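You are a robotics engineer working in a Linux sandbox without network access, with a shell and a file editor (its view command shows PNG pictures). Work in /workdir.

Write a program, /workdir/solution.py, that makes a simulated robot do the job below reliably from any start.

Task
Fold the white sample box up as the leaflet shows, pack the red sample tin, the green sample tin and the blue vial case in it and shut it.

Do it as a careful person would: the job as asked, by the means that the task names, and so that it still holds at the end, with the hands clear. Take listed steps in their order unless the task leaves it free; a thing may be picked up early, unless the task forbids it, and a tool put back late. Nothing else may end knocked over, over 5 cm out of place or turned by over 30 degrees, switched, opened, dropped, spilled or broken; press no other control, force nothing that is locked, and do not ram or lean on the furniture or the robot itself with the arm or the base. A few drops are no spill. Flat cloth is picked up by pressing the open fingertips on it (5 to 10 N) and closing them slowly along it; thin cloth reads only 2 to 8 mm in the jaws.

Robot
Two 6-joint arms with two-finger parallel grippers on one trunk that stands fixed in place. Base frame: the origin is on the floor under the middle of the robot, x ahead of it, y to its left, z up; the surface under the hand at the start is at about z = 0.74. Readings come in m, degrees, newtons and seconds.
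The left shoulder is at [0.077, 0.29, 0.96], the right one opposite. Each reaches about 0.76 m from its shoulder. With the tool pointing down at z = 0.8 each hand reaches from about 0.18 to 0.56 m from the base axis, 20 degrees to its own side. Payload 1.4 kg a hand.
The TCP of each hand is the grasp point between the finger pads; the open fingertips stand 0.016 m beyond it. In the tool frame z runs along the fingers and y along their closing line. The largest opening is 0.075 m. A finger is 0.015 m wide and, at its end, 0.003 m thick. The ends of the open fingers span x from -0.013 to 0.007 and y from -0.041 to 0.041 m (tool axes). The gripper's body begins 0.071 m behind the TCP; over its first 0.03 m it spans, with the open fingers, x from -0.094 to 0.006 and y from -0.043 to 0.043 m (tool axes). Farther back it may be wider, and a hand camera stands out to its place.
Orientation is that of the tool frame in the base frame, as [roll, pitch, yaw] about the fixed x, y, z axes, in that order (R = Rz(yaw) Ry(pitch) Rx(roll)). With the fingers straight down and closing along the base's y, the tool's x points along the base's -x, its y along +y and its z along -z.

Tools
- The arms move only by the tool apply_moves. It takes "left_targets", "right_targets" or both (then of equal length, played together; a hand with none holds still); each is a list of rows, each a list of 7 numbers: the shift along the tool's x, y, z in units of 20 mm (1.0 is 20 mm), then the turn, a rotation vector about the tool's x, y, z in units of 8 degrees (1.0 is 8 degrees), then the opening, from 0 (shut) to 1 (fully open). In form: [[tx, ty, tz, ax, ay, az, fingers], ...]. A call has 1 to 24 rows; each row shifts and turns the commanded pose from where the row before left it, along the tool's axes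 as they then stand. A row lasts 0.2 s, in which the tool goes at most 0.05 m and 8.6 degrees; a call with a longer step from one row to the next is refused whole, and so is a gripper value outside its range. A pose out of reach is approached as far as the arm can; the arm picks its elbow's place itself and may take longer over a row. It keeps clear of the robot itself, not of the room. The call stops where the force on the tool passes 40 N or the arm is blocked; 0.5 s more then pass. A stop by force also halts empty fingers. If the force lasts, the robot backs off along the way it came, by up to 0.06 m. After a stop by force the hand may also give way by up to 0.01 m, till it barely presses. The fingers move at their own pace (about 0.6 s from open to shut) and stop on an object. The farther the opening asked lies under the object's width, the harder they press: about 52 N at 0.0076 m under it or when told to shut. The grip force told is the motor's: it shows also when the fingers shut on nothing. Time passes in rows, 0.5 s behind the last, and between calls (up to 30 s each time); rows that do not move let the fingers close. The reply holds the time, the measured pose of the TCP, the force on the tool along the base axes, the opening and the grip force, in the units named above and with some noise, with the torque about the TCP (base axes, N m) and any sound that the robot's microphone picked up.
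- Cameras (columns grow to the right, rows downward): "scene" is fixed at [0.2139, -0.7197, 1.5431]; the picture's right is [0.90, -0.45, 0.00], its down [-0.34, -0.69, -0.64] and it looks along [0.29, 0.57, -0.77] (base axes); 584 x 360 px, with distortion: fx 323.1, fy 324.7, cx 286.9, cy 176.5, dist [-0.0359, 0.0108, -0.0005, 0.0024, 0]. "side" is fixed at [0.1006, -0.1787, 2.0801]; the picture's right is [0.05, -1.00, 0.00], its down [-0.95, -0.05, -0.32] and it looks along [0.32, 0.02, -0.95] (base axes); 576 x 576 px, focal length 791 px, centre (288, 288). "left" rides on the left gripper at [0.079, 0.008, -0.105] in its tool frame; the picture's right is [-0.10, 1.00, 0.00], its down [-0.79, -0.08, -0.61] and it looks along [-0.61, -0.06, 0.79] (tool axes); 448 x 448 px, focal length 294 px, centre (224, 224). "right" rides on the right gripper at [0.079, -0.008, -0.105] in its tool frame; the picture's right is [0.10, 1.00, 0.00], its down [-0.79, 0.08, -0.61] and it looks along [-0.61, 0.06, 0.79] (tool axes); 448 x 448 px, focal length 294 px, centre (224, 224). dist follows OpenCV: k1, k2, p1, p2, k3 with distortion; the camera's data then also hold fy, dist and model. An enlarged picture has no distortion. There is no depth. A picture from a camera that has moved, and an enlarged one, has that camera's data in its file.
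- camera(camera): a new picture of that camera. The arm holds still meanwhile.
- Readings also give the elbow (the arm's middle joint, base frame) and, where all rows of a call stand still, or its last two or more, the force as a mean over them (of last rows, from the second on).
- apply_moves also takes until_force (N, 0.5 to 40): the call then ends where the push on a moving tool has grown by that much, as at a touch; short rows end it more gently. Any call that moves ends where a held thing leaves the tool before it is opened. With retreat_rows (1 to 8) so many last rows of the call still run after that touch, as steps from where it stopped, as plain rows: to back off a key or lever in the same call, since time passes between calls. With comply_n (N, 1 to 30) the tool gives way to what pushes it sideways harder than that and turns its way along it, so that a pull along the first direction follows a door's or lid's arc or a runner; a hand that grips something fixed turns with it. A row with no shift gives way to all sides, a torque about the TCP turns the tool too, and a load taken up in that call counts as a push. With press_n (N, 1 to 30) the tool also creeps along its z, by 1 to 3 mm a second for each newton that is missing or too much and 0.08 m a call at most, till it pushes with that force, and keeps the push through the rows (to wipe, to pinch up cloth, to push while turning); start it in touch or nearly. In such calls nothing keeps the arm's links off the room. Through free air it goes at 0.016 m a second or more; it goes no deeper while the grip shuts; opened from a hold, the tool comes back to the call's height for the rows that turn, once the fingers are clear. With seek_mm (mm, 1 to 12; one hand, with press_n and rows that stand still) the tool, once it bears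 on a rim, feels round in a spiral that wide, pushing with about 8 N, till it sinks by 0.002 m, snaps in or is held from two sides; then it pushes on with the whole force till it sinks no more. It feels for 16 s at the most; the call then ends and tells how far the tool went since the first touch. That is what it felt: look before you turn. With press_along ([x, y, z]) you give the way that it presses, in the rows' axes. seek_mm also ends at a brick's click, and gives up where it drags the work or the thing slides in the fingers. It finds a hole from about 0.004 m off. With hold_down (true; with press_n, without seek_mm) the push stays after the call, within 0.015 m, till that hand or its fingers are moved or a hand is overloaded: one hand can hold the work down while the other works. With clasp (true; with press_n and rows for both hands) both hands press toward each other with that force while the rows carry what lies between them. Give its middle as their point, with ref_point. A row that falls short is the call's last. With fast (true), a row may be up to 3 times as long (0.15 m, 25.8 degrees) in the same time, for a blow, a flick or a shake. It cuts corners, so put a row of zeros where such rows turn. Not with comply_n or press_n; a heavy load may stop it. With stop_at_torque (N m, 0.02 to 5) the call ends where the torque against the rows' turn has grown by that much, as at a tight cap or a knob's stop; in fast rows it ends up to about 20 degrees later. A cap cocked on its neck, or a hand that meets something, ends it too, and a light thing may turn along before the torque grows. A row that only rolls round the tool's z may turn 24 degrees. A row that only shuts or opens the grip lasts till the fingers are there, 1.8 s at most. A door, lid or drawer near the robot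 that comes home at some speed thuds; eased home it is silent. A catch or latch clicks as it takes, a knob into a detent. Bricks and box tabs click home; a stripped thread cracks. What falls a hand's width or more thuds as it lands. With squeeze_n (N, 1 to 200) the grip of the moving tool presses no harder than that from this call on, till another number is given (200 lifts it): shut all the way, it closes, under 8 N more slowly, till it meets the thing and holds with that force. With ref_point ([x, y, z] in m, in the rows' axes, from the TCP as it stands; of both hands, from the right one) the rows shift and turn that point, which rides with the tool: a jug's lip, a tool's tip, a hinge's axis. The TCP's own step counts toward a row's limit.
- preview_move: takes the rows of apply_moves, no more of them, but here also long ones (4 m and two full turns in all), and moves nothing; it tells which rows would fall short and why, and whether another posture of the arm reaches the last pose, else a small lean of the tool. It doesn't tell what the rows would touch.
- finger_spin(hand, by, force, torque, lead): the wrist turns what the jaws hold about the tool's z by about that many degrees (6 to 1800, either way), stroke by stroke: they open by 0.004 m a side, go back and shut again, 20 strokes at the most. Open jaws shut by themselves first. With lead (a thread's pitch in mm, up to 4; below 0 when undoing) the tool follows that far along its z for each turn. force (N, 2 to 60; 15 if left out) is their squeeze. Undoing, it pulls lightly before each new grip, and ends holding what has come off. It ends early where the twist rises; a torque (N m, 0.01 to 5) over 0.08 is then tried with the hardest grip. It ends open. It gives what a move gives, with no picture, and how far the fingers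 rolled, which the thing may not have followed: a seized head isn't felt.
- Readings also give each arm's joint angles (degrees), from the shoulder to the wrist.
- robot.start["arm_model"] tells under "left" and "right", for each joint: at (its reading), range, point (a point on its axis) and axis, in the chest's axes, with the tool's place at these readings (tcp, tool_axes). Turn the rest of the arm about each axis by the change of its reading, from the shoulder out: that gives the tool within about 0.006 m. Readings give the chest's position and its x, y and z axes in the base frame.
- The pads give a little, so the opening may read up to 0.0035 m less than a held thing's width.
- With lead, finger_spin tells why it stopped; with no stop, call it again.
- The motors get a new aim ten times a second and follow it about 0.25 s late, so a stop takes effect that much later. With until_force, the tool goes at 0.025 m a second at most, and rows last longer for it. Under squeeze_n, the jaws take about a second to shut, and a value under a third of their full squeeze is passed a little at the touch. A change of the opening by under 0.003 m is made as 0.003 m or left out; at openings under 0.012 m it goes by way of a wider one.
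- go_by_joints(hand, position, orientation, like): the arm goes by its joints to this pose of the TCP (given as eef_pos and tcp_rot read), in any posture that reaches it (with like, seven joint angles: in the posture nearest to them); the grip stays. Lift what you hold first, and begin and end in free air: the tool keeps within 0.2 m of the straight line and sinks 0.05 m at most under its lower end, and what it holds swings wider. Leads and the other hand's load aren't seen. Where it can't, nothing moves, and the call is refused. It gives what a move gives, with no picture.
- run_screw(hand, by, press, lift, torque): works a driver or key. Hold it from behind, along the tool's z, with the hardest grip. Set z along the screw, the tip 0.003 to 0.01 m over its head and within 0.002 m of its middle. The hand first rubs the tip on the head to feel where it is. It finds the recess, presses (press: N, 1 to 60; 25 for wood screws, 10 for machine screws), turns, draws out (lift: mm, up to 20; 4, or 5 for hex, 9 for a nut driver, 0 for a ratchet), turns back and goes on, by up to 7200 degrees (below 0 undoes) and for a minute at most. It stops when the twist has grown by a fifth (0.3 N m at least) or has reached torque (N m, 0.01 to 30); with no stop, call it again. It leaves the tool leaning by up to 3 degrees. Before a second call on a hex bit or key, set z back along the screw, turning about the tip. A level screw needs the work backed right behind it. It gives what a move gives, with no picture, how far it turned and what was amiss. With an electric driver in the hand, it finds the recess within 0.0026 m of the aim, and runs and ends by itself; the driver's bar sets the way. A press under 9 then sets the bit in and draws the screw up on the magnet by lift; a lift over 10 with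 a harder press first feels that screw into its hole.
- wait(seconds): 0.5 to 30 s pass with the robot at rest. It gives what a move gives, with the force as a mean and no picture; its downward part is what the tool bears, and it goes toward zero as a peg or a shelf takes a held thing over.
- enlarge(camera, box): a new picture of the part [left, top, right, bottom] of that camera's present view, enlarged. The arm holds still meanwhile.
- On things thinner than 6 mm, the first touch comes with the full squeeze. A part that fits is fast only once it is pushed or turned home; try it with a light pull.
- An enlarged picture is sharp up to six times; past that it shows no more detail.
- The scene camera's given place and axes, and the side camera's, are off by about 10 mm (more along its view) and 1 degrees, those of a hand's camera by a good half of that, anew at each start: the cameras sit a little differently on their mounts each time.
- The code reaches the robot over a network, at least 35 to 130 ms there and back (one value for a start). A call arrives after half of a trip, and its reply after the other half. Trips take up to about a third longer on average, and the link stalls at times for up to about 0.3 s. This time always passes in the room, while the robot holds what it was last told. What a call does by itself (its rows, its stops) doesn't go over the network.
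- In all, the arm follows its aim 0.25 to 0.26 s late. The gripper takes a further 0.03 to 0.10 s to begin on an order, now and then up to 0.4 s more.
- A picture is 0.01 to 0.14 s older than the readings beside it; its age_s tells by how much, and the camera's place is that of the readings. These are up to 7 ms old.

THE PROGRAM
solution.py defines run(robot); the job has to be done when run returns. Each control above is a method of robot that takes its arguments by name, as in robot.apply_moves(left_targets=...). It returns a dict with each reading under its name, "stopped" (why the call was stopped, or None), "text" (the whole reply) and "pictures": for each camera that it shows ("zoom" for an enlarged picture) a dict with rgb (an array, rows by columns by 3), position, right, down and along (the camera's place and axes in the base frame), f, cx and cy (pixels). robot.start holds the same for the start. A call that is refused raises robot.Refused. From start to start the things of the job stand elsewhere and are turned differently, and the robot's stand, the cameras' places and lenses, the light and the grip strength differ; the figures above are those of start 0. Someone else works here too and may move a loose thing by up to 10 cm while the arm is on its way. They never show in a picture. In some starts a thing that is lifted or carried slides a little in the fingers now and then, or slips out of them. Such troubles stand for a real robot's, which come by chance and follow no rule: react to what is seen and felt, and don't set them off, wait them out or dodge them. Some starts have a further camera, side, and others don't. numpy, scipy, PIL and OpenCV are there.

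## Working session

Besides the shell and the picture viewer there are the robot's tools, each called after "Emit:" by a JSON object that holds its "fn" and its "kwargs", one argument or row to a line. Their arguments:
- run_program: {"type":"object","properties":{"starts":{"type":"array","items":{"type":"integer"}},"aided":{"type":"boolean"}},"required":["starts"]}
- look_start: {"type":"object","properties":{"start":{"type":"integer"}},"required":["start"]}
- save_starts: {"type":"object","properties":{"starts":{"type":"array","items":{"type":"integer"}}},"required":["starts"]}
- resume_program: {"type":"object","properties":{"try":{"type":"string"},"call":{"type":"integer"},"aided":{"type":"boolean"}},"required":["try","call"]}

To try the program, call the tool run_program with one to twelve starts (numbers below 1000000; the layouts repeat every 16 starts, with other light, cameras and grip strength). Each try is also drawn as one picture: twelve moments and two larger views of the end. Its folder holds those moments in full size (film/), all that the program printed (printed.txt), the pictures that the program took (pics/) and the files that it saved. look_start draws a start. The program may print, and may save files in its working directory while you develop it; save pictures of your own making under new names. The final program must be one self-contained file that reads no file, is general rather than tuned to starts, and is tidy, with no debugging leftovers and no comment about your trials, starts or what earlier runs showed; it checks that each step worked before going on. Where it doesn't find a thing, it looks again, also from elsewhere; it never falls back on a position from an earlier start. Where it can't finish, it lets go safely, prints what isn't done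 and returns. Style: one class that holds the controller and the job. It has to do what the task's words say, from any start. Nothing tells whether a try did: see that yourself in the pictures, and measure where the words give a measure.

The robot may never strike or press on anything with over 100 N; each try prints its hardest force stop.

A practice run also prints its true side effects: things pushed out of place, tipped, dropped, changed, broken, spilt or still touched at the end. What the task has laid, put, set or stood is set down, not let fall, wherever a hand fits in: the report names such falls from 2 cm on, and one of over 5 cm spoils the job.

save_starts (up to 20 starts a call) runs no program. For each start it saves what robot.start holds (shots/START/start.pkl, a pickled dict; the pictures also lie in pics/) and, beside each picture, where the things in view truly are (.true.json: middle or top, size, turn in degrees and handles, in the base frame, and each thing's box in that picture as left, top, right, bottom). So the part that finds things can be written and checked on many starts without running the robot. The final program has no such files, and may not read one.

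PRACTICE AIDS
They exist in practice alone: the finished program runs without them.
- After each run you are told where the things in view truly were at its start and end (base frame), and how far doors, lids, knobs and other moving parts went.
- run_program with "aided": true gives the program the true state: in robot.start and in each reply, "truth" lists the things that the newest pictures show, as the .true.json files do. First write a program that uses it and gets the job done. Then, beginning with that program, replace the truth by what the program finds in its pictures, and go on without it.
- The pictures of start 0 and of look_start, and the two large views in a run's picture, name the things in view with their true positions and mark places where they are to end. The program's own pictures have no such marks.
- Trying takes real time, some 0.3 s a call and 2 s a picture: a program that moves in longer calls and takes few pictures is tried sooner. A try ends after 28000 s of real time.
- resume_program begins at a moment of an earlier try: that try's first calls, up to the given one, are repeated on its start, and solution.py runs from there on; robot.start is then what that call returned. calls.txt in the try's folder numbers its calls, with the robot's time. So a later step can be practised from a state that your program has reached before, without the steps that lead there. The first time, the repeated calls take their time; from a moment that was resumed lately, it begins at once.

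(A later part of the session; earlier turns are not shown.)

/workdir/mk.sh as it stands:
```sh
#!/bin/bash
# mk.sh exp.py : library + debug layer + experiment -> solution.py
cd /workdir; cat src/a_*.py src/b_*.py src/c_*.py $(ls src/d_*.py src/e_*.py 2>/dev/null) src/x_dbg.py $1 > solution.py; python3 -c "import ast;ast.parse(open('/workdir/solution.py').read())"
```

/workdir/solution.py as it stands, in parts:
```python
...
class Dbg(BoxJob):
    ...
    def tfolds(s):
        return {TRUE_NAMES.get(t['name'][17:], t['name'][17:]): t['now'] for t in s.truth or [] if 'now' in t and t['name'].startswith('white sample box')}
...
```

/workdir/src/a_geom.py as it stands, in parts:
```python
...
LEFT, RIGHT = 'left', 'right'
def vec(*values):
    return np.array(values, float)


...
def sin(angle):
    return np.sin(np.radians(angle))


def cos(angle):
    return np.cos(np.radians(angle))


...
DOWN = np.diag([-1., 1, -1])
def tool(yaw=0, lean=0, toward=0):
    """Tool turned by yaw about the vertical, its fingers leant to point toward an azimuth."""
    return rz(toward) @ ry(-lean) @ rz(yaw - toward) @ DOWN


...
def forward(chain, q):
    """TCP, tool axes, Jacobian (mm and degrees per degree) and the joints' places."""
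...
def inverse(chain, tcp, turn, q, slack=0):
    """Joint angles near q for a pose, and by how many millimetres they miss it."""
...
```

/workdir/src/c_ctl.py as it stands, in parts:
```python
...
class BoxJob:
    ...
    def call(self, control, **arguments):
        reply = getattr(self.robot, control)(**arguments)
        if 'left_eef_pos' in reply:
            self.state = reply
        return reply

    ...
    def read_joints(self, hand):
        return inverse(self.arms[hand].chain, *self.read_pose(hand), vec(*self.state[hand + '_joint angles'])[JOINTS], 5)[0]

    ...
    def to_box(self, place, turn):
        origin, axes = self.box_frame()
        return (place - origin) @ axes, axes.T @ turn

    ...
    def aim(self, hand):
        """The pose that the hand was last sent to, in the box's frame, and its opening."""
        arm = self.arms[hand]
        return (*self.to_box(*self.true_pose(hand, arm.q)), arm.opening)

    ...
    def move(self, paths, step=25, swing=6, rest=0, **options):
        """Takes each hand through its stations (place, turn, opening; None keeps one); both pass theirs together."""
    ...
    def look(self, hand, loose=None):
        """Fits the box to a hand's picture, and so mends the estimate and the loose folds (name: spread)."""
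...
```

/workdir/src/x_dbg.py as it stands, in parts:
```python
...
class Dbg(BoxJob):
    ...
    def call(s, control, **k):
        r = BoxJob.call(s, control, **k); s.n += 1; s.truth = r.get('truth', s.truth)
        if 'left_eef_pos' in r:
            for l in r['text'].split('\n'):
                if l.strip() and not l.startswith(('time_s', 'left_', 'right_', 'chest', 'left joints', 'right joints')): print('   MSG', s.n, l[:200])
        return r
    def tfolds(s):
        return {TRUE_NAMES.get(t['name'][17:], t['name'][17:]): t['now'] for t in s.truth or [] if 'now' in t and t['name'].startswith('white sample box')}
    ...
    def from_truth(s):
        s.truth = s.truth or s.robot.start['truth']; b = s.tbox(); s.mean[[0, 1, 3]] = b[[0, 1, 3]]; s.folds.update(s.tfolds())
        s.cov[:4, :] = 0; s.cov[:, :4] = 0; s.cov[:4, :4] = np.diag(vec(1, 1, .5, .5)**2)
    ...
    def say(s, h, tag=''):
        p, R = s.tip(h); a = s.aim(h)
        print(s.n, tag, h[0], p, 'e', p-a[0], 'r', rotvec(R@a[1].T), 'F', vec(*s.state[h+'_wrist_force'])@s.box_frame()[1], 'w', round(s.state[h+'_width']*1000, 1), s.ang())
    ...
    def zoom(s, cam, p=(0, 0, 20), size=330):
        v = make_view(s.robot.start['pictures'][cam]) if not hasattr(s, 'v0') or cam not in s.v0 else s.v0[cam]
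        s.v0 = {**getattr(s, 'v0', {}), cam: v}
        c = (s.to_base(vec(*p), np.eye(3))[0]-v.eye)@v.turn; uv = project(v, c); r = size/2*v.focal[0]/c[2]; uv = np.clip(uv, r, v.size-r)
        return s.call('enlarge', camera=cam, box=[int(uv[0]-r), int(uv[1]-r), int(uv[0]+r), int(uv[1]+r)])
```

Emit:
{"fn": "run_program", "kwargs": {
  "starts": [1],
  "aided": true
}}

```text
start 1: the program crashed; ended at 41 s after 24 calls; force stops 0; side effects: shipper is still touched; picture: runs/012_start1/film.png
truly, at the start (base frame, m): white sample box middle [0.413, -0.06, 0.741], turned -168.0 degrees; red sample tin middle [0.609, 0.261, 0.75], turned -163.0 degrees; white sample box inside top [0.413, -0.062, 0.743], turned -168.0 degrees; green sample tin middle [0.442, 0.226, 0.75], turned -116.0 degrees; blue vial case middle [0.313, 0.186, 0.75], turned -86.0 degrees; white sample box right side middle [0.304, -0.084, 0.741], turned to 0.0 degrees (shut 90.0, open 0.0); white sample box right back ear middle [0.327, -0.187, 0.741], turned to 0.0 degrees (shut 90.0, open 0.0); white sample box back wall middle [0.435, -0.164, 0.741], turned to -0.0 degrees (shut 90.0, open 0.0); white sample box right front ear middle [0.281, 0.021, 0.741], turned to -0.0 degrees (shut 90.0, open 0.0); white sample box inner wall middle [0.378, 0.098, 0.741], turned to 0.0 degrees (shut 90.0, open 0.0); white sample box front wall middle [0.39, 0.044, 0.741], turned to -0.0 degrees (shut 90.0, open 0.0); white sample box right lid wing middle [0.359, -0.287, 0.741], turned to 0.0 degrees (shut 90.0, open 0.0); white sample box wall top middle [0.384, 0.071, 0.741], turned to -0.0 degrees (shut 90.0, open 0.0); white sample box lid middle [0.457, -0.263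, 0.741], turned to 0.0 degrees (shut 90.0, open 0.0); white sample box left side middle [0.521, -0.036, 0.741], turned to 0.0 degrees (shut 90.0, open 0.0); white sample box left back ear middle [0.544, -0.139, 0.741], turned to 0.0 degrees (shut 90.0, open 0.0)
truly, at the end (base frame, m): white sample box middle [0.404, -0.06, 0.741], turned -167.0 degrees; red sample tin middle [0.609, 0.261, 0.75], turned -163.0 degrees; white sample box inside top [0.404, -0.062, 0.743], turned -167.0 degrees; green sample tin middle [0.442, 0.226, 0.75], turned -116.0 degrees; blue vial case middle [0.313, 0.186, 0.75], turned -86.0 degrees; white sample box right side middle [0.296, -0.085, 0.746], turned to 9.6 degrees (shut 90.0, open 0.0); white sample box right back ear middle [0.32, -0.188, 0.746], turned to 0.1 degrees (shut 90.0, open 0.0); white sample box right front ear middle [0.272, 0.02, 0.746], turned to 0.1 degrees (shut 90.0, open 0.0); white sample box back wall middle [0.427, -0.164, 0.741], turned to 0.1 degrees (shut 90.0, open 0.0); white sample box front wall middle [0.38, 0.043, 0.742], turned to 0.0 degrees (shut 90.0, open 0.0); white sample box wall top middle [0.374, 0.07, 0.742], turned to -0.0 degrees (shut 90.0, open 0.0); white sample box inner wall middle [0.368, 0.097, 0.742], turned to -0.0 degrees (shut 90.0, open 0.0); white sample box left side middle [0.512, -0.036, 0.742], turned to 0.1 degrees (shut 90.0, open 0.0); white sample box right lid wing middle [0.352, -0.288, 0.742], turned to 0.0 degrees (shut 90.0, open 0.0); white sample box lid middle [0.45, -0.262, 0.742], turned to -0.1 degrees (shut 90.0, open 0.0); white sample box left back ear middle [0.536, -0.139, 0.742], turned to 0.3 degrees (shut 90.0, open 0.0)
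truly, parts that move: white sample box right side turns from 90 (shut) to 0 (open) degrees: 0 at the start, 0 to 17.1 on the way, 9.6 at the end; white sample box right back ear turns from 90 (shut) to 0 (open) degrees: 0 at the start, 0 to 0.1 on the way, 0.1 at the end; white sample box back wall turns from 90 (shut) to 0 (open) degrees: -0 at the start, -0 to 0.1 on the way, 0.1 at the end; white sample box right front ear turns from 90 (shut) to 0 (open) degrees: -0 at the start, -0 to 0.1 on the way, 0.1 at the end; white sample box inner wall turns from 90 (shut) to 0 (open) degrees: 0 at the start, 0 to 0 on the way, -0 at the end; white sample box front wall turns from 90 (shut) to 0 (open) degrees: -0 at the start, -0 to -0 on the way, 0 at the end; white sample box right lid wing turns from 90 (shut) to 0 (open) degrees: 0 at the start, 0 to 0 on the way, 0 at the end; white sample box wall top turns from 90 (shut) to 0 (open) degrees: -0 at the start, -0 to -0 on the way, -0 at the end
.   0.1 -0.6] F [-4.2 -2.8 21.3] w 74.8  | d [ 1.  0.1 -0.5 0.7] t0
10 close r [-105.4   -6.1   -1.8] e [-4.2 -6.1 21.7] r [-2.2  0.1 -0.6] F [-3.  -2.9 20.1] w 72.8  | d [-0.  0.1 -0.5 0.7] t0
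11 th8 r [-96.8  -5.    0.3] e [ 4.  -5.  20.3] r [-2.2 -0.9 -0.6] F [-4.3 -1.3 12.2] w 52.2  | d [-1.  0.1 -0.5 0.7] t0
13 open r [-107.4   -5.     2. ] e [-6.5 -5.  22. ] r [-2.3  1.6 -0.3] F [-5.3  0.2 16. ] w 74.5  | d [-1.  0.1 -0.5 0.7] t0
14 up r [-92.1   4.5  75.1] e [3.5 4.5 0.4] r [ 0.6 -0.6 -0.1] F [-0.4  0.2 -2.4] w 75.1  | d [-1.  0.1 -0.5 0.7] t0
16 look r ok 95 / 95 dp [ 0.6 -2.4 -0.1] dr [0.1 0.1 0.7] ns=0
17 down r [-103.8   -5.2   -2.5] e [-2.7 -5.2 31. ] r [-2.3  0.3  0.3] F [-4.3 -0.5 26.1] w 74.8  | d [ 0.5 -0.5 -0.5 0.5] t0
18 close r [-105.1   -5.6   -2.6] e [-4.  -5.6 30.9] r [-2.9  0.2  0. ] F [-6.3 -0.8 26.1] w 68.7  | d [-2.5 -1.5 -0.5 1.5] t0
19 th8 r [-105.1   -3.8    0.5] e [-4.2 -3.8 30.5] r [-3.3  0.5  0.5] F [-7.6 -0.2 19.3] w 67.9 ns=9 | d [-2.5 -1.5 -0.5 1.5] t0
20 th16 r [-104.4   -3.3    3.1] e [-4.2 -3.2 29.8] r [-2.6  0.5  0.8] F [-7.5 -0.6 18.1] w 67.3 ns=17 | d [-2.5 -1.5 -0.5 1.5] t0
21 th30 r [-99.5  -1.9   5.3] e [-1.7 -1.9 26.4] r [-1.2  1.1 -0.1] F [-3.2 -2.3 11.6] w 46.7 ns=10 | d [-2.5 -0.5 -0.5 1.5] t0
22 th48 r [-91.8  -1.8   2.7] e [ 1.2 -1.8 17.9] r [-0.8 -0.  -0.5] F [-3.1 -1.6  6.5] w 16.8 ns=10 | d [-5.5 -0.5 -0.5 1.5] t0
24 open r [-113.    -0.7   19.6] e [-20.   -0.7  34.8] r [-1.2  6.1 -1.6] F [ 0.9  2.2 11.4] w 74.2 ns=10 | d [-6.5 -0.5 -0.5 1.5] t0
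Traceback (most recent call last):
  File "solution.py", line 592, in run
    a = s.aim(R); s.move({R: [a[0]-a[1][:, 2]*(70+pr)]}); s.say(R, 'up')
                  ~~~~~~^^^^^^^^^^^^^^^^^^^^^^^^^^^^^^^^
  File "solution.py", line 443, in move
    poses = {hand: self.command_for(self.arms[hand], start[0] + (goal[0] - start[0]) * part,
                   ~~~~~~~~~~~~~~~~^^^^^^^^^^^^^^^^^^^^^^^^^^^^^^^^^^^^^^^^^^^^^^^^^^^^^^^^^
  File "solution.py", line 424, in command_for
    raise Unfinished(f'a pose is out of reach {np.round(q)} {miss:.0f}')
<run_path>.Unfinished: a pose is out of reach [ 39.  68.  48.  90.  77. -69.] 0
```

```bash
cd /workdir; cat > exp/p3.py <<'E'


def run(robot):
    s = Dbg(robot); s.from_truth(); R = RIGHT; L = LEFT
    s.move({L: [(s.to_box(vec(300, 380, 950), DOWN))], R: [(vec(0, -20, 80), tool(0))]}, rest=3)
    s.look(R)
    s.move({R: [(vec(40, -20, 70), tool(50))]}, rest=2); s.look(R)
    sg = 1; nm = 'far side'; sq, pr = 15, 35
    def pose(th, d, w, press):
        E = vec(sg*(86.5+49.3*cos(th)), 0, 49.3*sin(th)); I = vec(sg*(86.5-d), 0, 3)
        ph = np.degrees(np.arctan2(E[2]-I[2], abs(E[0]-I[0])))
        return ((E+I)/2-vec(0, 0, press), tool(90, ph, 90-90*sg), w)
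    for k in range(4):
        p, T, w = pose(0, 20, 75, 0); p = p+vec(sg*3, 0, 0)
        s.move({R: [(p+vec(0, 0, 70), tool(90), 75), (p+vec(0, 0, 35), T)]}, rest=2, squeeze_n=200); s.look(R, {nm: 3})
        s.move({R: [(p-vec(0, 0, pr), T)]}, step=10); s.say(R, 'down')
        s.move({R: [(None, None, 0)]}, rest=1, squeeze_n=sq); s.say(R, 'close')
        s.move({R: [pose(th, 20, 0, pr) for th in (15, 30, 45, 60)]}, swing=7); s.say(R, 'rolled')
        s.call('enlarge', camera=R, box=[130, 120, 370, 360])
        s.move({R: [(None, None, 75)]}, rest=1, squeeze_n=200); s.say(R, 'open')
        a = s.aim(R); s.move({R: [a[0]+vec(0, 0, 70+pr)]}); s.say(R, 'up')
        s.call('camera', camera='scene'); s.from_truth()
        if s.folds[nm] > 35: break
    s.call('wait', seconds=8); s.say(R, 'wait')
    for th in (90, 105, 120, 135):
        s.move({R: [(vec(100, 0, 80), tool(90), 75)]}, rest=2, squeeze_n=200); s.look(R, {nm: 4})
        s.move({R: [vec(104, 0, 12)]}); s.move({R: [(vec(86, 0, 10), None, 0)]}, step=4, rest=2, squeeze_n=30); s.say(R, 'grip')
        s.move({R: [(vec(86.5+12*cos(th), 0, 12*sin(th)-5), tool(90, th-90, 0))]}, rest=1); s.say(R, f'th{th}')
        s.move({R: [(None, None, 40)]}, squeeze_n=200); a = s.aim(R); s.move({R: [a[0]-a[1][:, 2]*70]}); s.say(R, 'up')
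        s.zoom('scene'); s.from_truth()
    s.call('wait', seconds=20); s.say(R, 'wait')
E
./mk.sh exp/p3.py
```

```text
(no output)
```

Emit:
{"fn": "run_program", "kwargs": {
  "starts": [15],
  "aided": true
}}

```text
start 15: the program ran to its end; ended at 141 s after 76 calls; force stops 0; side effects: none; picture: runs/013_start15/film.png
truly, at the start (base frame, m): white sample box middle [0.353, -0.045, 0.741], turned -172.0 degrees; red sample tin middle [0.588, 0.24, 0.75], turned 145.0 degrees; white sample box inside top [0.353, -0.047, 0.743], turned -172.0 degrees; green sample tin middle [0.267, 0.242, 0.75], turned -108.0 degrees; blue vial case middle [0.358, 0.295, 0.75], turned -3.0 degrees; white sample box right side middle [0.243, -0.061, 0.741], turned to 0.0 degrees (shut 90.0, open 0.0); white sample box right front ear middle [0.228, 0.045, 0.741], turned to -0.0 degrees (shut 90.0, open 0.0); white sample box front wall middle [0.338, 0.06, 0.741], turned to -0.0 degrees (shut 90.0, open 0.0); white sample box wall top middle [0.334, 0.088, 0.741], turned to -0.0 degrees (shut 90.0, open 0.0); white sample box inner wall middle [0.33, 0.115, 0.741], turned to 0.0 degrees (shut 90.0, open 0.0); white sample box right back ear middle [0.258, -0.166, 0.741], turned to 0.0 degrees (shut 90.0, open 0.0); white sample box back wall middle [0.368, -0.15, 0.741], turned to -0.0 degrees (shut 90.0, open 0.0); white sample box left side middle [0.463, -0.029, 0.741], turned to 0.0 degrees (shut 90.0, open 0.0); white sample box left front ear middle [0.447, 0.077, 0.741], turned to -0.0 degrees (shut 90.0, open 0.0); white sample box left back ear middle [0.478, -0.134, 0.741], turned to 0.0 degrees (shut 90.0, open 0.0); white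 sample box right lid wing middle [0.283, -0.268, 0.741], turned to 0.0 degrees (shut 90.0, open 0.0)
truly, at the end (base frame, m): white sample box middle [0.349, -0.051, 0.741], turned -171.0 degrees; red sample tin middle [0.588, 0.24, 0.75], turned 145.0 degrees; white sample box inside top [0.35, -0.053, 0.743], turned -171.0 degrees; green sample tin middle [0.267, 0.242, 0.75], turned -108.0 degrees; blue vial case middle [0.358, 0.295, 0.75], turned -3.0 degrees; white sample box back wall middle [0.366, -0.156, 0.742], turned to 0.0 degrees (shut 90.0, open 0.0); white sample box left side middle [0.459, -0.034, 0.743], turned to 2.9 degrees (shut 90.0, open 0.0); white sample box front wall middle [0.333, 0.054, 0.742], turned to 0.0 degrees (shut 90.0, open 0.0); white sample box right side middle [0.24, -0.068, 0.742], turned to 0.1 degrees (shut 90.0, open 0.0); white sample box left back ear middle [0.475, -0.139, 0.743], turned to 0.0 degrees (shut 90.0, open 0.0); white sample box wall top middle [0.329, 0.081, 0.742], turned to -0.0 degrees (shut 90.0, open 0.0); white sample box left front ear middle [0.443, 0.072, 0.743], turned to 0.1 degrees (shut 90.0, open 0.0); white sample box right back ear middle [0.256, -0.173, 0.742], turned to 0.4 degrees (shut 90.0, open 0.0); white sample box right front ear middle [0.223, 0.038, 0.742], turned to 0.3 degrees (shut 90.0, open 0.0); white sample box inner wall middle [0.325, 0.108, 0.742], turned to 0.0 degrees (shut 90.0, open 0.0); white sample box lid middle [0.381, -0.256, 0.742], turned to -0.0 degrees (shut 90.0, open 0.0)
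truly, parts that move: white sample box right side turns from 90 (shut) to 0 (open) degrees: 0 at the start, 0 to 0.1 on the way, 0.1 at the end; white sample box right front ear turns from 90 (shut) to 0 (open) degrees: -0 at the start, -0 to 0.4 on the way, 0.3 at the end; white sample box front wall turns from 90 (shut) to 0 (open) degrees: -0 at the start, -0 to 0.6 on the way, 0 at the end; white sample box wall top turns from 90 (shut) to 0 (open) degrees: -0 at the start, -0.1 to -0 on the way, -0 at the end; white sample box inner wall turns from 90 (shut) to 0 (open) degrees: 0 at the start, 0 to 0 on the way, 0 at the end; white sample box right back ear turns from 90 (shut) to 0 (open) degrees: 0 at the start, 0 to 0.4 on the way, 0.4 at the end; white sample box back wall turns from 90 (shut) to 0 (open) degrees: -0 at the start, -0 to 0.1 on the way, 0 at the end; white sample box left side turns from 90 (shut) to 0 (open) degrees: 0 at the start, 0 to 5.9 on the way, 2.9 at the end
0.6 -0.4 0.2] t0
37 close r [105.8   2.4  -1.1] e [ 1.6  2.4 32.4] r [ 0.2 -0.7 -0.6] F [ 0.1  1.4 13.5] w 61.9 fs=4 | d [ 1.4 0.6 -0.4 0.2] t0
38 rolled r [98.7  8.1 12.6] e [ 9.2  7.4 23.1] r [-0.1 -4.3 -0. ] F [-3.7  0.3  8.3] w 28.9 fs=5 | d [ 7.4 2.6 -0.4 -0.8] t0
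40 open r [113.3   8.6  30.2] e [23.7  8.  40.6] r [ 0.5 -9.1 -1. ] F [-3.2 -0.5 11.2] w 74.5 fs=5 | d [ 7.4 2.6 -0.4 -0.8] t0
41 up r [ 93.    1.3 102.7] e [3.4 0.7 8.1] r [-0.9 -1.7  0.5] F [-0.  -0.6 -1.8] w 74.9 fs=5 | d [ 3.4 -0.4 0.6 0.2] t0
43 wait r [ 87.4  -0.2 101.7] e [ 1.2 -1.5  7.1] r [-1.6 -0.9  0.4] F [ 0.   0.1 -2.5] w 74.9 fs=5 | d [0. 0. 0.6 0. ] t0
45 look r ok 208 / 208 dp [-0.5  0.  -0.3] dr [-0.2  0.2  0.2] fs=6
47 grip r [84.  -1.9  6. ] e [-2.  -1.9 -4. ] r [-0.1  0.7 -0.2] F [ 6.   2.4 -1. ] w 31.2 fs=3 | d [-0.8 -0.8 -0.4 0.1] t0
48 th90 r [83.5 -0.3  3.3] e [-3.2 -1.  -4.7] r [-0.2  0.7  0.1] F [ 3.1  0.9 -1.1] w 6.1 fs=3 | d [-0.8 -0.8 -0.4 0.1] t0
50 up r [87.5  0.7 77.9] e [ 1.   0.1 -0.1] r [ 0.4 -0.5 -0.2] F [-0.2 -0.1 -2.1] w 39.9 fs=3 | d [ 4.2 2.2 -0.4 -0.9] t0
53 look r ok 207 / 207 dp [-0.4  1.4 -0.2] dr [-0.1  0.1  0.3] fs=4
55 grip r [83.3 -2.1  5.5] e [-2.7 -2.1 -4.5] r [-0.1  0.6 -0.2] F [ 5.7  1.7 -1.2] w 25.1 fs=3 | d [ 0.  0.5 -0.4 0.2] t0
56 th105 r [79.4 -1.8  4. ] e [-4.  -1.8 -2.6] r [-0.3  0.9  0.1] F [ 3.9  3.  -1.8] w 0.0 fs=3 | d [ 1.  0.5 -0.4 0.2] t0
58 up r [66.1 -2.5 74.8] e [ 1.6 -2.   1.2] r [-0.2 -0.5 -0.1] F [ 0.4 -1.1 -2.1] w 39.9 fs=3 | d [-2. -0.5 -0.4 0.2] t0
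61 look r ok 204 / 204 dp [0.8 0.1 0.2] dr [-0.1 -0.  -0. ] fs=4
63 grip r [83.3 -2.5  5. ] e [-2.7 -2.5 -5. ] r [-0.2  0.7 -0.3] F [ 3.5  1.8 -1.3] w 30.0 fs=3 | d [-1.4 -0.7 -0.3 -0. ] t0
64 th120 r [77.2 -0.2  6.8] e [-3.3 -0.2  1.5] r [-0.   0.7  0.2] F [ 2.6  1.4 -1.4] w 0.0 fs=3 | d [-0.4 0.3 -0.3 -0. ] t0
66 up r [49.7  2.3 70.3] e [4.2 2.3 4.2] r [ 0.9 -0.7  0.2] F [ 2.9  2.4 -1.3] w 39.9 fs=3 | d [-2.4 -0.7 -0.3 -0. ] t0
69 look r ok 204 / 205 dp [ 0.1 -0.5 -0.2] dr [-0.1  0.1 -0.2] fs=4
71 grip r [83.7 -2.9  5. ] e [-2.3 -2.9 -5. ] r [-0.2  0.6 -0.1] F [ 6.3  3.7 -2.9] w 31.2 fs=3 | d [ 0.3 0.2 -0.3 -0.1] t0
72 th135 r [75.  -1.8  2.2] e [-3.  -1.8 -1.3] r [-0.5  0.9  0.2] F [-0.1  0.7  2.2] w 0.0 fs=3 | d [ 6.3 2.2 -0.3 -0.1] t0
74 up r [31.9  1.5 55.7] e [3.4 1.5 2.7] r [ 0.7 -0.3  0.6] F [ 2.7  1.8 -2.6] w 39.9 fs=3 | d [ 3.3 1.2 -0.3 -0.1] t0
76 wait r [24.9 -1.6 54.1] e [-0.2 -1.   1.1] r [0.1 0.3 0.4] F [ 2.2 -0.  -3. ] w 39.9 fs=3 | d [ 0.  0. -0.3 0. ] t0
```

```bash
cd /workdir; d=$(ls -dt runs/* | head -1); cat $d/printed.txt | cut -c1-170
```

```text
4 look r ok 124 / 126 dp [-2.5 -7.4 -4.2] dr [-1.5  1.8 -0.1] 
6 look r ok 195 / 196 dp [ 2.5 -3.4  1.7] dr [-0.1  0.6  0.4] 
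8 look r ok 152 / 176 dp [ 3.6 -0.4  1.8] dr [ 0.2 -0.5  0.1] fs=3
9 down r [103.5   0.1  -0.9] e [-0.7  0.1 32.6] r [-0.5 -0.6 -0.6] F [-9.1 -3.9 12.7] w 74.5  | d [ 0.8 0.6 -0.5 -0.1] t0
10 close r [110.5   1.6  -0. ] e [ 6.3  1.6 33.5] r [-0.5 -2.  -0.4] F [ 3.3  1.7 14. ] w 50.9 fs=2 | d [ 1.8 0.6 -0.5 -0.1] t0
11 rolled r [99.   5.2 10.6] e [10.1  5.1 22.5] r [ 0.8 -3.2 -0.2] F [-0.4 -0.1  3.9] w 21.3  | d [ 2.8 1.6 -0.5 -0.1] t0
13 open r [115.4   5.8  30.6] e [26.5  5.7 42.5] r [ 0.9 -8.8 -1.7] F [ 0.6 -0.3  6.3] w 74.5  | d [ 2.8 1.6 -0.5 -0.1] t0
14 up r [92.5  0.6 99. ] e [3.6 0.5 5.9] r [-0.8 -1.7  0.1] F [ 0.5 -1.2 -1.9] w 74.9  | d [-4.2 -2.4 -0.5 0.9] t0
17 look r ok 153 / 171 dp [ 1.3  0.8 -0.2] dr [-0.1  0.   0.4] fs=3
18 down r [103.9   1.4  -0.9] e [-0.2  1.4 32.6] r [-0.  -0.2 -0.2] F [-2.8 -0.4 13.4] w 74.5  | d [ 0.7 0.3 -0.5 0.2] t0
19 close r [106.7   1.6  -1. ] e [ 2.5  1.6 32.5] r [ 0.  -0.8 -0.4] F [ 1.1  2.5 15.2] w 61.9  | d [ 1.7 1.3 -0.5 0.2] t0
20 rolled r [96.8  6.3 16.8] e [ 7.5  5.9 27.7] r [-0.6 -3.  -0.2] F [-2.  -1.8  7.6] w 40.3 fs=3 | d [4.7 2.3 0.5 0.2] t0
22 open r [110.5   7.9  30.2] e [21.2  7.4 41.1] r [-0.2 -8.1 -0.9] F [-4.9  0.4 12. ] w 74.1 fs=3 | d [ 7.7 3.3 -0.5 -0.8] t0
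23 up r [92.6  1.2 99.7] e [3.2 0.8 5.6] r [-1.  -1.6  0.7] F [-0.4 -0.9 -1.8] w 74.9 fs=3 | d [ 3.7 1.3 -0.5 0.2] t0
26 look r ok 160 / 174 dp [0.5 1.3 0. ] dr [-0.   0.1  0.3] fs=5
27 down r [104.    2.   -0.6] e [-0.2  2.  32.9] r [ 0.  -0.1  0.3] F [-2.2  1.8 12.9] w 74.5 fs=3 | d [ 0.5 0.6 -0.4 0.2] t0
28 close r [110.3   3.3  -0.4] e [ 6.1  3.3 33.1] r [ 0.3 -1.3 -0.1] F [-0.2  0.9 12.9] w 48.6 fs=6 | d [-0.5 0.6 -0.4 0.2] t0
29 rolled r [99.8  6.8 10.1] e [10.7  6.6 21.4] r [ 1.  -3.5  0.1] F [ 0.2 -0.3  5.1] w 19.8 fs=3 | d [ 2.5 1.6 -0.4 0.2] t0
31 open r [116.1   8.4  30.6] e [26.9  8.1 42. ] r [ 1.  -9.  -1.2] F [1.  0.4 7.5] w 74.5 fs=3 | d [ 1.5 0.6 -0.4 0.2] t0
32 up r [ 95.4  -1.1 100.5] e [ 6.2 -1.4  6.9] r [-0.9 -1.8  0.2] F [ 0.4 -0.7 -1.8] w 74.9 fs=3 | d [-6.5 -3.4 -0.4 1.2] t0
35 look r ok 172 / 174 dp [ 0.3  1.3 -0. ] dr [-0.1  0.1  0.3] fs=4
36 down r [103.2   2.   -0.8] e [-1.   2.  32.7] r [ 0.1 -0.1 -0.4] F [-1.3  1.1 13.5] w 74.5 fs=3 | d [ 0.4 0.6 -0.4 0.2] t0
37 close r [105.8   2.4  -1.1] e [ 1.6  2.4 32.4] r [ 0.2 -0.7 -0.6] F [ 0.1  1.4 13.5] w 61.9 fs=4 | d [ 1.4 0.6 -0.4 0.2] t0
38 rolled r [98.7  8.1 12.6] e [ 9.2  7.4 23.1] r [-0.1 -4.3 -0. ] F [-3.7  0.3  8.3] w 28.9 fs=5 | d [ 7.4 2.6 -0.4 -0.8] t0
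40 open r [113.3   8.6  30.2] e [23.7  8.  40.6] r [ 0.5 -9.1 -1. ] F [-3.2 -0.5 11.2] w 74.5 fs=5 | d [ 7.4 2.6 -0.4 -0.8] t0
41 up r [ 93.    1.3 102.7] e [3.4 0.7 8.1] r [-0.9 -1.7  0.5] F [-0.  -0.6 -1.8] w 74.9 fs=5 | d [ 3.4 -0.4 0.6 0.2] t0
43 wait r [ 87.4  -0.2 101.7] e [ 1.2 -1.5  7.1] r [-1.6 -0.9  0.4] F [ 0.   0.1 -2.5] w 74.9 fs=5 | d [0. 0. 0.6 0. ] t0
45 look r ok 208 / 208 dp [-0.5  0.  -0.3] dr [-0.2  0.2  0.2] fs=6
47 grip r [84.  -1.9  6. ] e [-2.  -1.9 -4. ] r [-0.1  0.7 -0.2] F [ 6.   2.4 -1. ] w 31.2 fs=3 | d [-0.8 -0.8 -0.4 0.1] t0
48 th90 r [83.5 -0.3  3.3] e [-3.2 -1.  -4.7] r [-0.2  0.7  0.1] F [ 3.1  0.9 -1.1] w 6.1 fs=3 | d [-0.8 -0.8 -0.4 0.1] t0
50 up r [87.5  0.7 77.9] e [ 1.   0.1 -0.1] r [ 0.4 -0.5 -0.2] F [-0.2 -0.1 -2.1] w 39.9 fs=3 | d [ 4.2 2.2 -0.4 -0.9] t0
53 look r ok 207 / 207 dp [-0.4  1.4 -0.2] dr [-0.1  0.1  0.3] fs=4
55 grip r [83.3 -2.1  5.5] e [-2.7 -2.1 -4.5] r [-0.1  0.6 -0.2] F [ 5.7  1.7 -1.2] w 25.1 fs=3 | d [ 0.  0.5 -0.4 0.2] t0
56 th105 r [79.4 -1.8  4. ] e [-4.  -1.8 -2.6] r [-0.3  0.9  0.1] F [ 3.9  3.  -1.8] w 0.0 fs=3 | d [ 1.  0.5 -0.4 0.2] t0
58 up r [66.1 -2.5 74.8] e [ 1.6 -2.   1.2] r [-0.2 -0.5 -0.1] F [ 0.4 -1.1 -2.1] w 39.9 fs=3 | d [-2. -0.5 -0.4 0.2] t0
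61 look r ok 204 / 204 dp [0.8 0.1 0.2] dr [-0.1 -0.  -0. ] fs=4
63 grip r [83.3 -2.5  5. ] e [-2.7 -2.5 -5. ] r [-0.2  0.7 -0.3] F [ 3.5  1.8 -1.3] w 30.0 fs=3 | d [-1.4 -0.7 -0.3 -0. ] t0
64 th120 r [77.2 -0.2  6.8] e [-3.3 -0.2  1.5] r [-0.   0.7  0.2] F [ 2.6  1.4 -1.4] w 0.0 fs=3 | d [-0.4 0.3 -0.3 -0. ] t0
66 up r [49.7  2.3 70.3] e [4.2 2.3 4.2] r [ 0.9 -0.7  0.2] F [ 2.9  2.4 -1.3] w 39.9 fs=3 | d [-2.4 -0.7 -0.3 -0. ] t0
69 look r ok 204 / 205 dp [ 0.1 -0.5 -0.2] dr [-0.1  0.1 -0.2] fs=4
71 grip r [83.7 -2.9  5. ] e [-2.3 -2.9 -5. ] r [-0.2  0.6 -0.1] F [ 6.3  3.7 -2.9] w 31.2 fs=3 | d [ 0.3 0.2 -0.3 -0.1] t0
72 th135 r [75.  -1.8  2.2] e [-3.  -1.8 -1.3] r [-0.5  0.9  0.2] F [-0.1  0.7  2.2] w 0.0 fs=3 | d [ 6.3 2.2 -0.3 -0.1] t0
74 up r [31.9  1.5 55.7] e [3.4 1.5 2.7] r [ 0.7 -0.3  0.6] F [ 2.7  1.8 -2.6] w 39.9 fs=3 | d [ 3.3 1.2 -0.3 -0.1] t0
76 wait r [24.9 -1.6 54.1] e [-0.2 -1.   1.1] r [0.1 0.3 0.4] F [ 2.2 -0.  -3. ] w 39.9 fs=3 | d [ 0.  0. -0.3 0. ] t0
```

```bash
cd /workdir; cat > exp/p4.py <<'E'


def run(robot):
    s = Dbg(robot); s.from_truth(); R = RIGHT; L = LEFT
    s.move({L: [(s.to_box(vec(300, 380, 950), DOWN))], R: [(vec(-20, -20, 80), tool(0))]}, rest=3)
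    s.look(R)
    s.move({R: [(vec(-60, -200, 120), tool(50))], L: [(vec(0, 60, 80), tool(-20, 25, -90))]}, rest=3); s.look(L)
    s.move({L: [(vec(20, 68, 30), tool(0, 30, -90), 0)]}, rest=2); s.look(L)
    s.move({L: [vec(20, 68, -25)]}, step=12); s.say(L, 'hold')
    sg = -1; nm = 'near side'; Y = -40
    def edge(th, inward, up=0): return vec(sg*(86.5+(49.3-inward)*cos(th)), Y, (49.3-inward)*sin(th)+up)
    T = tool(90, 6, 180); off = T@vec(0, 37.5, 0); off *= np.sign(off[0])
    for k in range(3):
        s.move({R: [(edge(0, -4, 45)+off, T, 75)]}, rest=2); s.look(R, {nm: 3})
        s.move({R: [edge(0, -4, -8)+off]}, step=10); s.say(R, 'down')
        s.move({R: [edge(0, 22, -6)+off]}, step=8); s.say(R, 'in')
        s.move({R: [edge(0, 22, 0)+off, edge(0, 22, 0)+off+vec(0, 0, 8)]}, step=5); s.say(R, 'lift')
        s.move({R: [edge(th, 0)+off-sg*20*vec(cos(th), 0, 0)-vec(0, 0, 10*sin(th)) for th in (20, 30, 40)]}, step=9); s.say(R, 'arc')
        s.call('enlarge', camera=R, box=[130, 120, 370, 360])
        s.move({R: [edge(40, -20)+off, edge(40, -20, 30)+off]}); s.say(R, 'off'); s.folds.update(s.tfolds())
        if s.folds[nm] > 12: break
    else: return
    for th in (60, 90, 105, 120, 135):
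        a = s.folds[nm]
        s.move({R: [(edge(a, 0, 40)+vec(-20, 0, 0), tool(60, 15, 0), 0), edge(a, 0, -12)+vec(-16, 0, 0)]})
        s.move({R: [edge(t, 0, -12)+vec(6, 0, 0) if t < 90 else edge(t, 10) for t in np.linspace(a, th, 6)]}, step=10); s.say(R, f'th{th}')
        s.move({R: [s.aim(R)[0]+vec(-45, 0, 8)]}); s.say(R, 'off'); s.zoom('scene'); s.folds.update(s.tfolds())
    s.call('wait', seconds=20); s.say(R, 'wait')
E
./mk.sh exp/p4.py
sed -i "s/^def run(robot):/def run(robot):/" solution.py
```

```text
(no output)
```

Emit:
{"fn": "run_program", "kwargs": {
  "starts": [1],
  "aided": true
}}

```text
start 1: the program ran to its end; ended at 43 s after 33 calls; force stops 0; side effects: shipper is still touched; picture: runs/014_start1/film.png
truly, at the start (base frame, m): white sample box middle [0.413, -0.06, 0.741], turned -168.0 degrees; red sample tin middle [0.609, 0.261, 0.75], turned -163.0 degrees; white sample box inside top [0.413, -0.062, 0.743], turned -168.0 degrees; green sample tin middle [0.442, 0.226, 0.75], turned -116.0 degrees; blue vial case middle [0.313, 0.186, 0.75], turned -86.0 degrees; white sample box right side middle [0.304, -0.084, 0.741], turned to 0.0 degrees (shut 90.0, open 0.0); white sample box right back ear middle [0.327, -0.187, 0.741], turned to 0.0 degrees (shut 90.0, open 0.0); white sample box back wall middle [0.435, -0.164, 0.741], turned to -0.0 degrees (shut 90.0, open 0.0); white sample box right front ear middle [0.281, 0.021, 0.741], turned to -0.0 degrees (shut 90.0, open 0.0); white sample box inner wall middle [0.378, 0.098, 0.741], turned to 0.0 degrees (shut 90.0, open 0.0); white sample box front wall middle [0.39, 0.044, 0.741], turned to -0.0 degrees (shut 90.0, open 0.0); white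 sample box right lid wing middle [0.359, -0.287, 0.741], turned to 0.0 degrees (shut 90.0, open 0.0); white sample box wall top middle [0.384, 0.071, 0.741], turned to -0.0 degrees (shut 90.0, open 0.0); white sample box lid middle [0.457, -0.263, 0.741], turned to 0.0 degrees (shut 90.0, open 0.0); white sample box left side middle [0.521, -0.036, 0.741], turned to 0.0 degrees (shut 90.0, open 0.0); white sample box left back ear middle [0.544, -0.139, 0.741], turned to 0.0 degrees (shut 90.0, open 0.0)
truly, at the end (base frame, m): white sample box middle [0.419, -0.066, 0.741], turned -167.0 degrees; red sample tin middle [0.609, 0.261, 0.75], turned -163.0 degrees; white sample box inside top [0.42, -0.068, 0.743], turned -167.0 degrees; green sample tin middle [0.442, 0.226, 0.75], turned -116.0 degrees; blue vial case middle [0.313, 0.186, 0.75], turned -86.0 degrees; white sample box front wall middle [0.396, 0.037, 0.741], turned to 0.0 degrees (shut 90.0, open 0.0); white sample box wall top middle [0.389, 0.064, 0.742], turned to -0.0 degrees (shut 90.0, open 0.0); white sample box inner wall middle [0.383, 0.091, 0.742], turned to -0.0 degrees (shut 90.0, open 0.0); white sample box right side middle [0.311, -0.091, 0.742], turned to 0.1 degrees (shut 90.0, open 0.0); white sample box left front ear middle [0.504, 0.063, 0.742], turned to 0.0 degrees (shut 90.0, open 0.0); white sample box right back ear middle [0.334, -0.194, 0.742], turned to 0.0 degrees (shut 90.0, open 0.0); white sample box left side middle [0.528, -0.042, 0.742], turned to 0.0 degrees (shut 90.0, open 0.0); white sample box right front ear middle [0.287, 0.014, 0.742], turned to 0.0 degrees (shut 90.0, open 0.0); white sample box back wall middle [0.443, -0.17, 0.742], turned to 0.0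 degrees (shut 90.0, open 0.0); white sample box right lid wing middle [0.367, -0.294, 0.742], turned to 0.0 degrees (shut 90.0, open 0.0); white sample box left back ear middle [0.551, -0.145, 0.742], turned to 0.0 degrees (shut 90.0, open 0.0)
truly, parts that move: white sample box right side turns from 90 (shut) to 0 (open) degrees: 0 at the start, 0 to 0.1 on the way, 0.1 at the end; white sample box right back ear turns from 90 (shut) to 0 (open) degrees: 0 at the start, 0 to 0 on the way, 0 at the end; white sample box back wall turns from 90 (shut) to 0 (open) degrees: -0 at the start, -0 to -0 on the way, 0 at the end; white sample box right front ear turns from 90 (shut) to 0 (open) degrees: -0 at the start, -0 to -0 on the way, 0 at the end; white sample box inner wall turns from 90 (shut) to 0 (open) degrees: 0 at the start, 0 to 0 on the way, -0 at the end; white sample box front wall turns from 90 (shut) to 0 (open) degrees: -0 at the start, -0 to -0 on the way, 0 at the end; white sample box right lid wing turns from 90 (shut) to 0 (open) degrees: 0 at the start, 0 to 0 on the way, 0 at the end; white sample box wall top turns from 90 (shut) to 0 (open) degrees: -0 at the start, -0 to -0 on the way, -0 at the end
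4 look r ok 172 / 172 dp [-2.7 -9.3 -0.6] dr [-0.9  3.4 -2.9] 
6 look l ok 176 / 177 dp [  3.8   9.6 -13.1] dr [ 5.6 -0.9 -2. ] 
8 look l ok 192 / 192 dp [-0.6 -0.6  1.2] dr [-0.1  0.2 -0.1] 
9 hold l [15.9 67.2 -2. ] e [-3.1 -1.6 23.6] r [-2.6  2.9 -0.1] F [-5.1  6.3  9.8] w 0.0  | d [ 1.7 -3.1 -0.4 -0.5] t0
11 look r ok 110 / 110 dp [-2.  -3.4 -1.5] dr [-0.5  0.4  0.3] ns=-1
12 down r [-107.9  -42.3    4.3] e [-5.  -2.1 16.3] r [-1.   0.6 -0.1] F [-5.1 -2.3 14.6] w 74.5  | d [ 1.9 -4.1 -0.4 -0.2] t0
13 in r [-106.8  -44.5    7.8] e [-30.3  -4.5  17.7] r [-2.3  6.1 -0.5] F [-8.7  1.2 12.8] w 74.2  | d [ 1.9 -4.1 -0.4 -0.2] t0
14 lift r [-95.4 -45.6   7.7] e [-18.9  -5.6   3.6] r [-1.5  4.1 -0.5] F [-1.6  1.1  0. ] w 74.8  | d [ 3.9 -4.1 -0.4 -0.2] t0
15 arc r [-71.6 -40.7  19.7] e [ 0.1 -0.7 -1.6] r [-0.  -0.1 -0.1] F [ 0.6 -0.4 -3.3] w 75.1  | d [ 3.9 -4.1 -0.4 -0.2] t0
17 off r [-100.2  -37.8   69.9] e [ 2.1  2.2 -0.7] r [ 0.3 -0.6 -0. ] F [ 0.6 -1.4 -2. ] w 75.1  | d [ 3.9 -4.1 -0.4 -0.2] t0
19 look r ok 112 / 113 dp [-2.1 -0.4 -0.4] dr [-0.   0.3 -0.2] ns=-1
20 down r [-106.8  -40.9    3.7] e [-4.3 -0.9 15.6] r [-0.1  0.6 -0.2] F [-5.   0.3 14.6] w 74.5  | d [ 4. -5.1 -0.4 -0.2] t0
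21 in r [-104.8  -42.6    6.9] e [-28.3  -2.6  16.8] r [-1.9  5.6 -0.3] F [-8.9  1.7 12.2] w 74.2  | d [ 4. -5.1 -0.4 -0.2] t0
22 lift r [-93.2 -44.7   7.1] e [-16.7  -4.7   3. ] r [-1.1  3.6 -0.4] F [-0.9  0.5 -0.6] w 74.8  | d [ 6. -5.1 -0.4 0.8] t0
23 arc r [-70.9 -40.1  19.6] e [ 0.7 -0.1 -1.7] r [-0.1 -0.   0.1] F [-0.4  0.1 -2.2] w 75.1  | d [ 6. -5.1 -0.4 0.8] t0
25 off r [-100.1  -38.4   69.9] e [ 2.2  1.6 -0.8] r [ 0.3 -0.6 -0.1] F [ 0.2 -0.6 -2.1] w 75.1  | d [ 6. -6.1 -0.4 0.8] t0
27 look r ok 118 / 122 dp [-1.6  0.8  0.1] dr [ 0.1  0.2 -0.3] ns=-1
28 down r [-105.7  -41.4    3.5] e [-3.2 -1.4 15.4] r [-0.4  0.3  0. ] F [-3.8  1.2 14.4] w 74.5  | d [ 5.9 -6.1 -0.4 0.8] t0
29 in r [-103.   -42.9    6.5] e [-26.5  -2.9  16.4] r [-1.8  5.2 -0.3] F [-8.3  2.1 12.6] w 74.2  | d [ 5.9 -6.1 -0.4 0.8] t0
30 lift r [-92.9 -44.6   6.9] e [-16.4  -4.6   2.8] r [-1.3  3.5 -0.3] F [-0.5  2.6  1.2] w 74.8  | d [ 6.9 -6.1 -0.4 0.8] t0
31 arc r [-71.8 -40.6  19.3] e [-0.1 -0.6 -2.1] r [-0.2 -0.2  0. ] F [-1.4  0.3 -2.1] w 75.1  | d [ 6.9 -6.1 -0.4 0.8] t0
33 off r [-100.7  -37.9   70.3] e [ 1.6  2.1 -0.3] r [ 0.4 -0.6 -0.1] F [ 0.7 -1.  -1.7] w 75.1  | d [ 6.9 -6.1 -0.4 0.8] t0
```

```bash
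cd /workdir; python3 - <<'E'
p='src/x_dbg.py'; t=open(p).read()
t=t.replace("        return r\n    def tfolds","""            if control == 'apply_moves':
                with open('log.txt', 'a') as f:
                    for h, a in s.arms.items():
                        q = s.read_joints(h); J = forward(a.chain, q)[2]; qc = inverse(a.chain, *a.command, q, 5)[0]
                        tau = np.degrees(J[:3]).T@r[h+'_wrist_force']/1000+J[3:].T@r[h+'_torque']
                        print(s.n, int(h == RIGHT), *np.round(np.r_[q, qc, tau, a.q, a.drag], 3), file=f)
        return r
    def tfolds""")
open(p,'w').write(t)
E
cat > exp/p5.py <<'E'


def run(robot):
    s = Dbg(robot); s.from_truth(); R = RIGHT; L = LEFT
    s.move({L: [(s.to_box(vec(300, 380, 950), DOWN))], R: [(vec(-20, -20, 80), tool(0))]}, rest=3)
    s.look(R)
    sg = -1; nm = 'near side'; Y = -30
    def pose(th, d, w, press):
        E = vec(sg*(86.5+49.3*cos(th)), Y, 49.3*sin(th)); I = vec(sg*(86.5-d), Y, 3)
        ph = np.degrees(np.arctan2(E[2]-I[2], abs(E[0]-I[0])))
        return ((E+I)/2-vec(0, 0, press), tool(90, ph, 90-90*sg), w)
    for k in range(3):
        p, T, w = pose(0, 20, 75, 0); p = p+vec(sg*2, 0, 0)
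        s.move({R: [(p+vec(0, 0, 60), tool(90), 75), (p+vec(0, 0, 25), T)]}, rest=2, squeeze_n=200); s.look(R, {nm: 3})
        s.move({R: [(p-vec(0, 0, 50), T)]}, step=12); s.say(R, 'down')
        s.move({R: [(None, None, 0)]}, rest=4, squeeze_n=14); s.say(R, 'close')
        s.move({R: [pose(12, 20, 0, 55), pose(25, 20, 0, 60)]}, swing=4); s.say(R, 'rolled')
        s.move({R: [(None, None, 75)]}, squeeze_n=200); s.say(R, 'open')
        s.move({R: [s.aim(R)[0]+vec(0, 0, 130)]}); s.say(R, 'up'); s.from_truth()
        if s.folds[nm] > 7: break
    else: return
    s.move({R: [(vec(-100, -200, 120), tool(50))], L: [(vec(0, 60, 80), tool(-20, 25, -90))]}, rest=3); s.look(L)
    s.move({L: [(vec(0, 68, 30), tool(0, 30, -90), 0)]}, rest=2); s.look(L)
    s.move({L: [vec(0, 68, -35)]}, step=12); s.say(L, 'hold')
    def edge(th, inward, up=0): return vec(sg*(86.5+(49.3-inward)*cos(th)), Y, (49.3-inward)*sin(th)+up)
    T = tool(90, 25, 0); off = T@vec(0, 37.5, 0); off *= np.sign(off[0]); a = s.folds[nm]
    s.move({R: [(edge(a, -8, 40)+off, T, 75)]}, rest=2); s.look(R, {nm: 3})
    s.move({R: [vec(-145, Y, 3)+off, vec(-125, Y, 3)+off]}, step=8); s.say(R, 'in')
    for th in (30, 50):
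        s.move({R: [edge(th, 12, -6)+off]}, step=8); s.say(R, f'arc{th}')
    s.move({R: [s.aim(R)[0]+vec(-35, 0, 0)]}); s.say(R, 'off'); s.move({R: [s.aim(R)[0]+vec(0, 0, 40)]}); s.folds.update(s.tfolds())
    for th in (70, 90, 105, 120, 135):
        a = s.folds[nm]
        s.move({R: [(edge(a, 0, 40)+vec(-20, 0, 0), tool(60, 15, 0), 0), edge(a, 0, -12)+vec(-16, 0, 0)]})
        s.move({R: [edge(t, 0, -12)+vec(6, 0, 0) if t < 90 else edge(t, 10) for t in np.linspace(a, th, 6)]}, step=10); s.say(R, f'th{th}')
        s.move({R: [s.aim(R)[0]+vec(-45, 0, 8)]}); s.say(R, 'off'); s.zoom('scene'); s.folds.update(s.tfolds())
    s.call('wait', seconds=20); s.say(R, 'wait')
E
./mk.sh exp/p5.py
```

```text
(no output)
```

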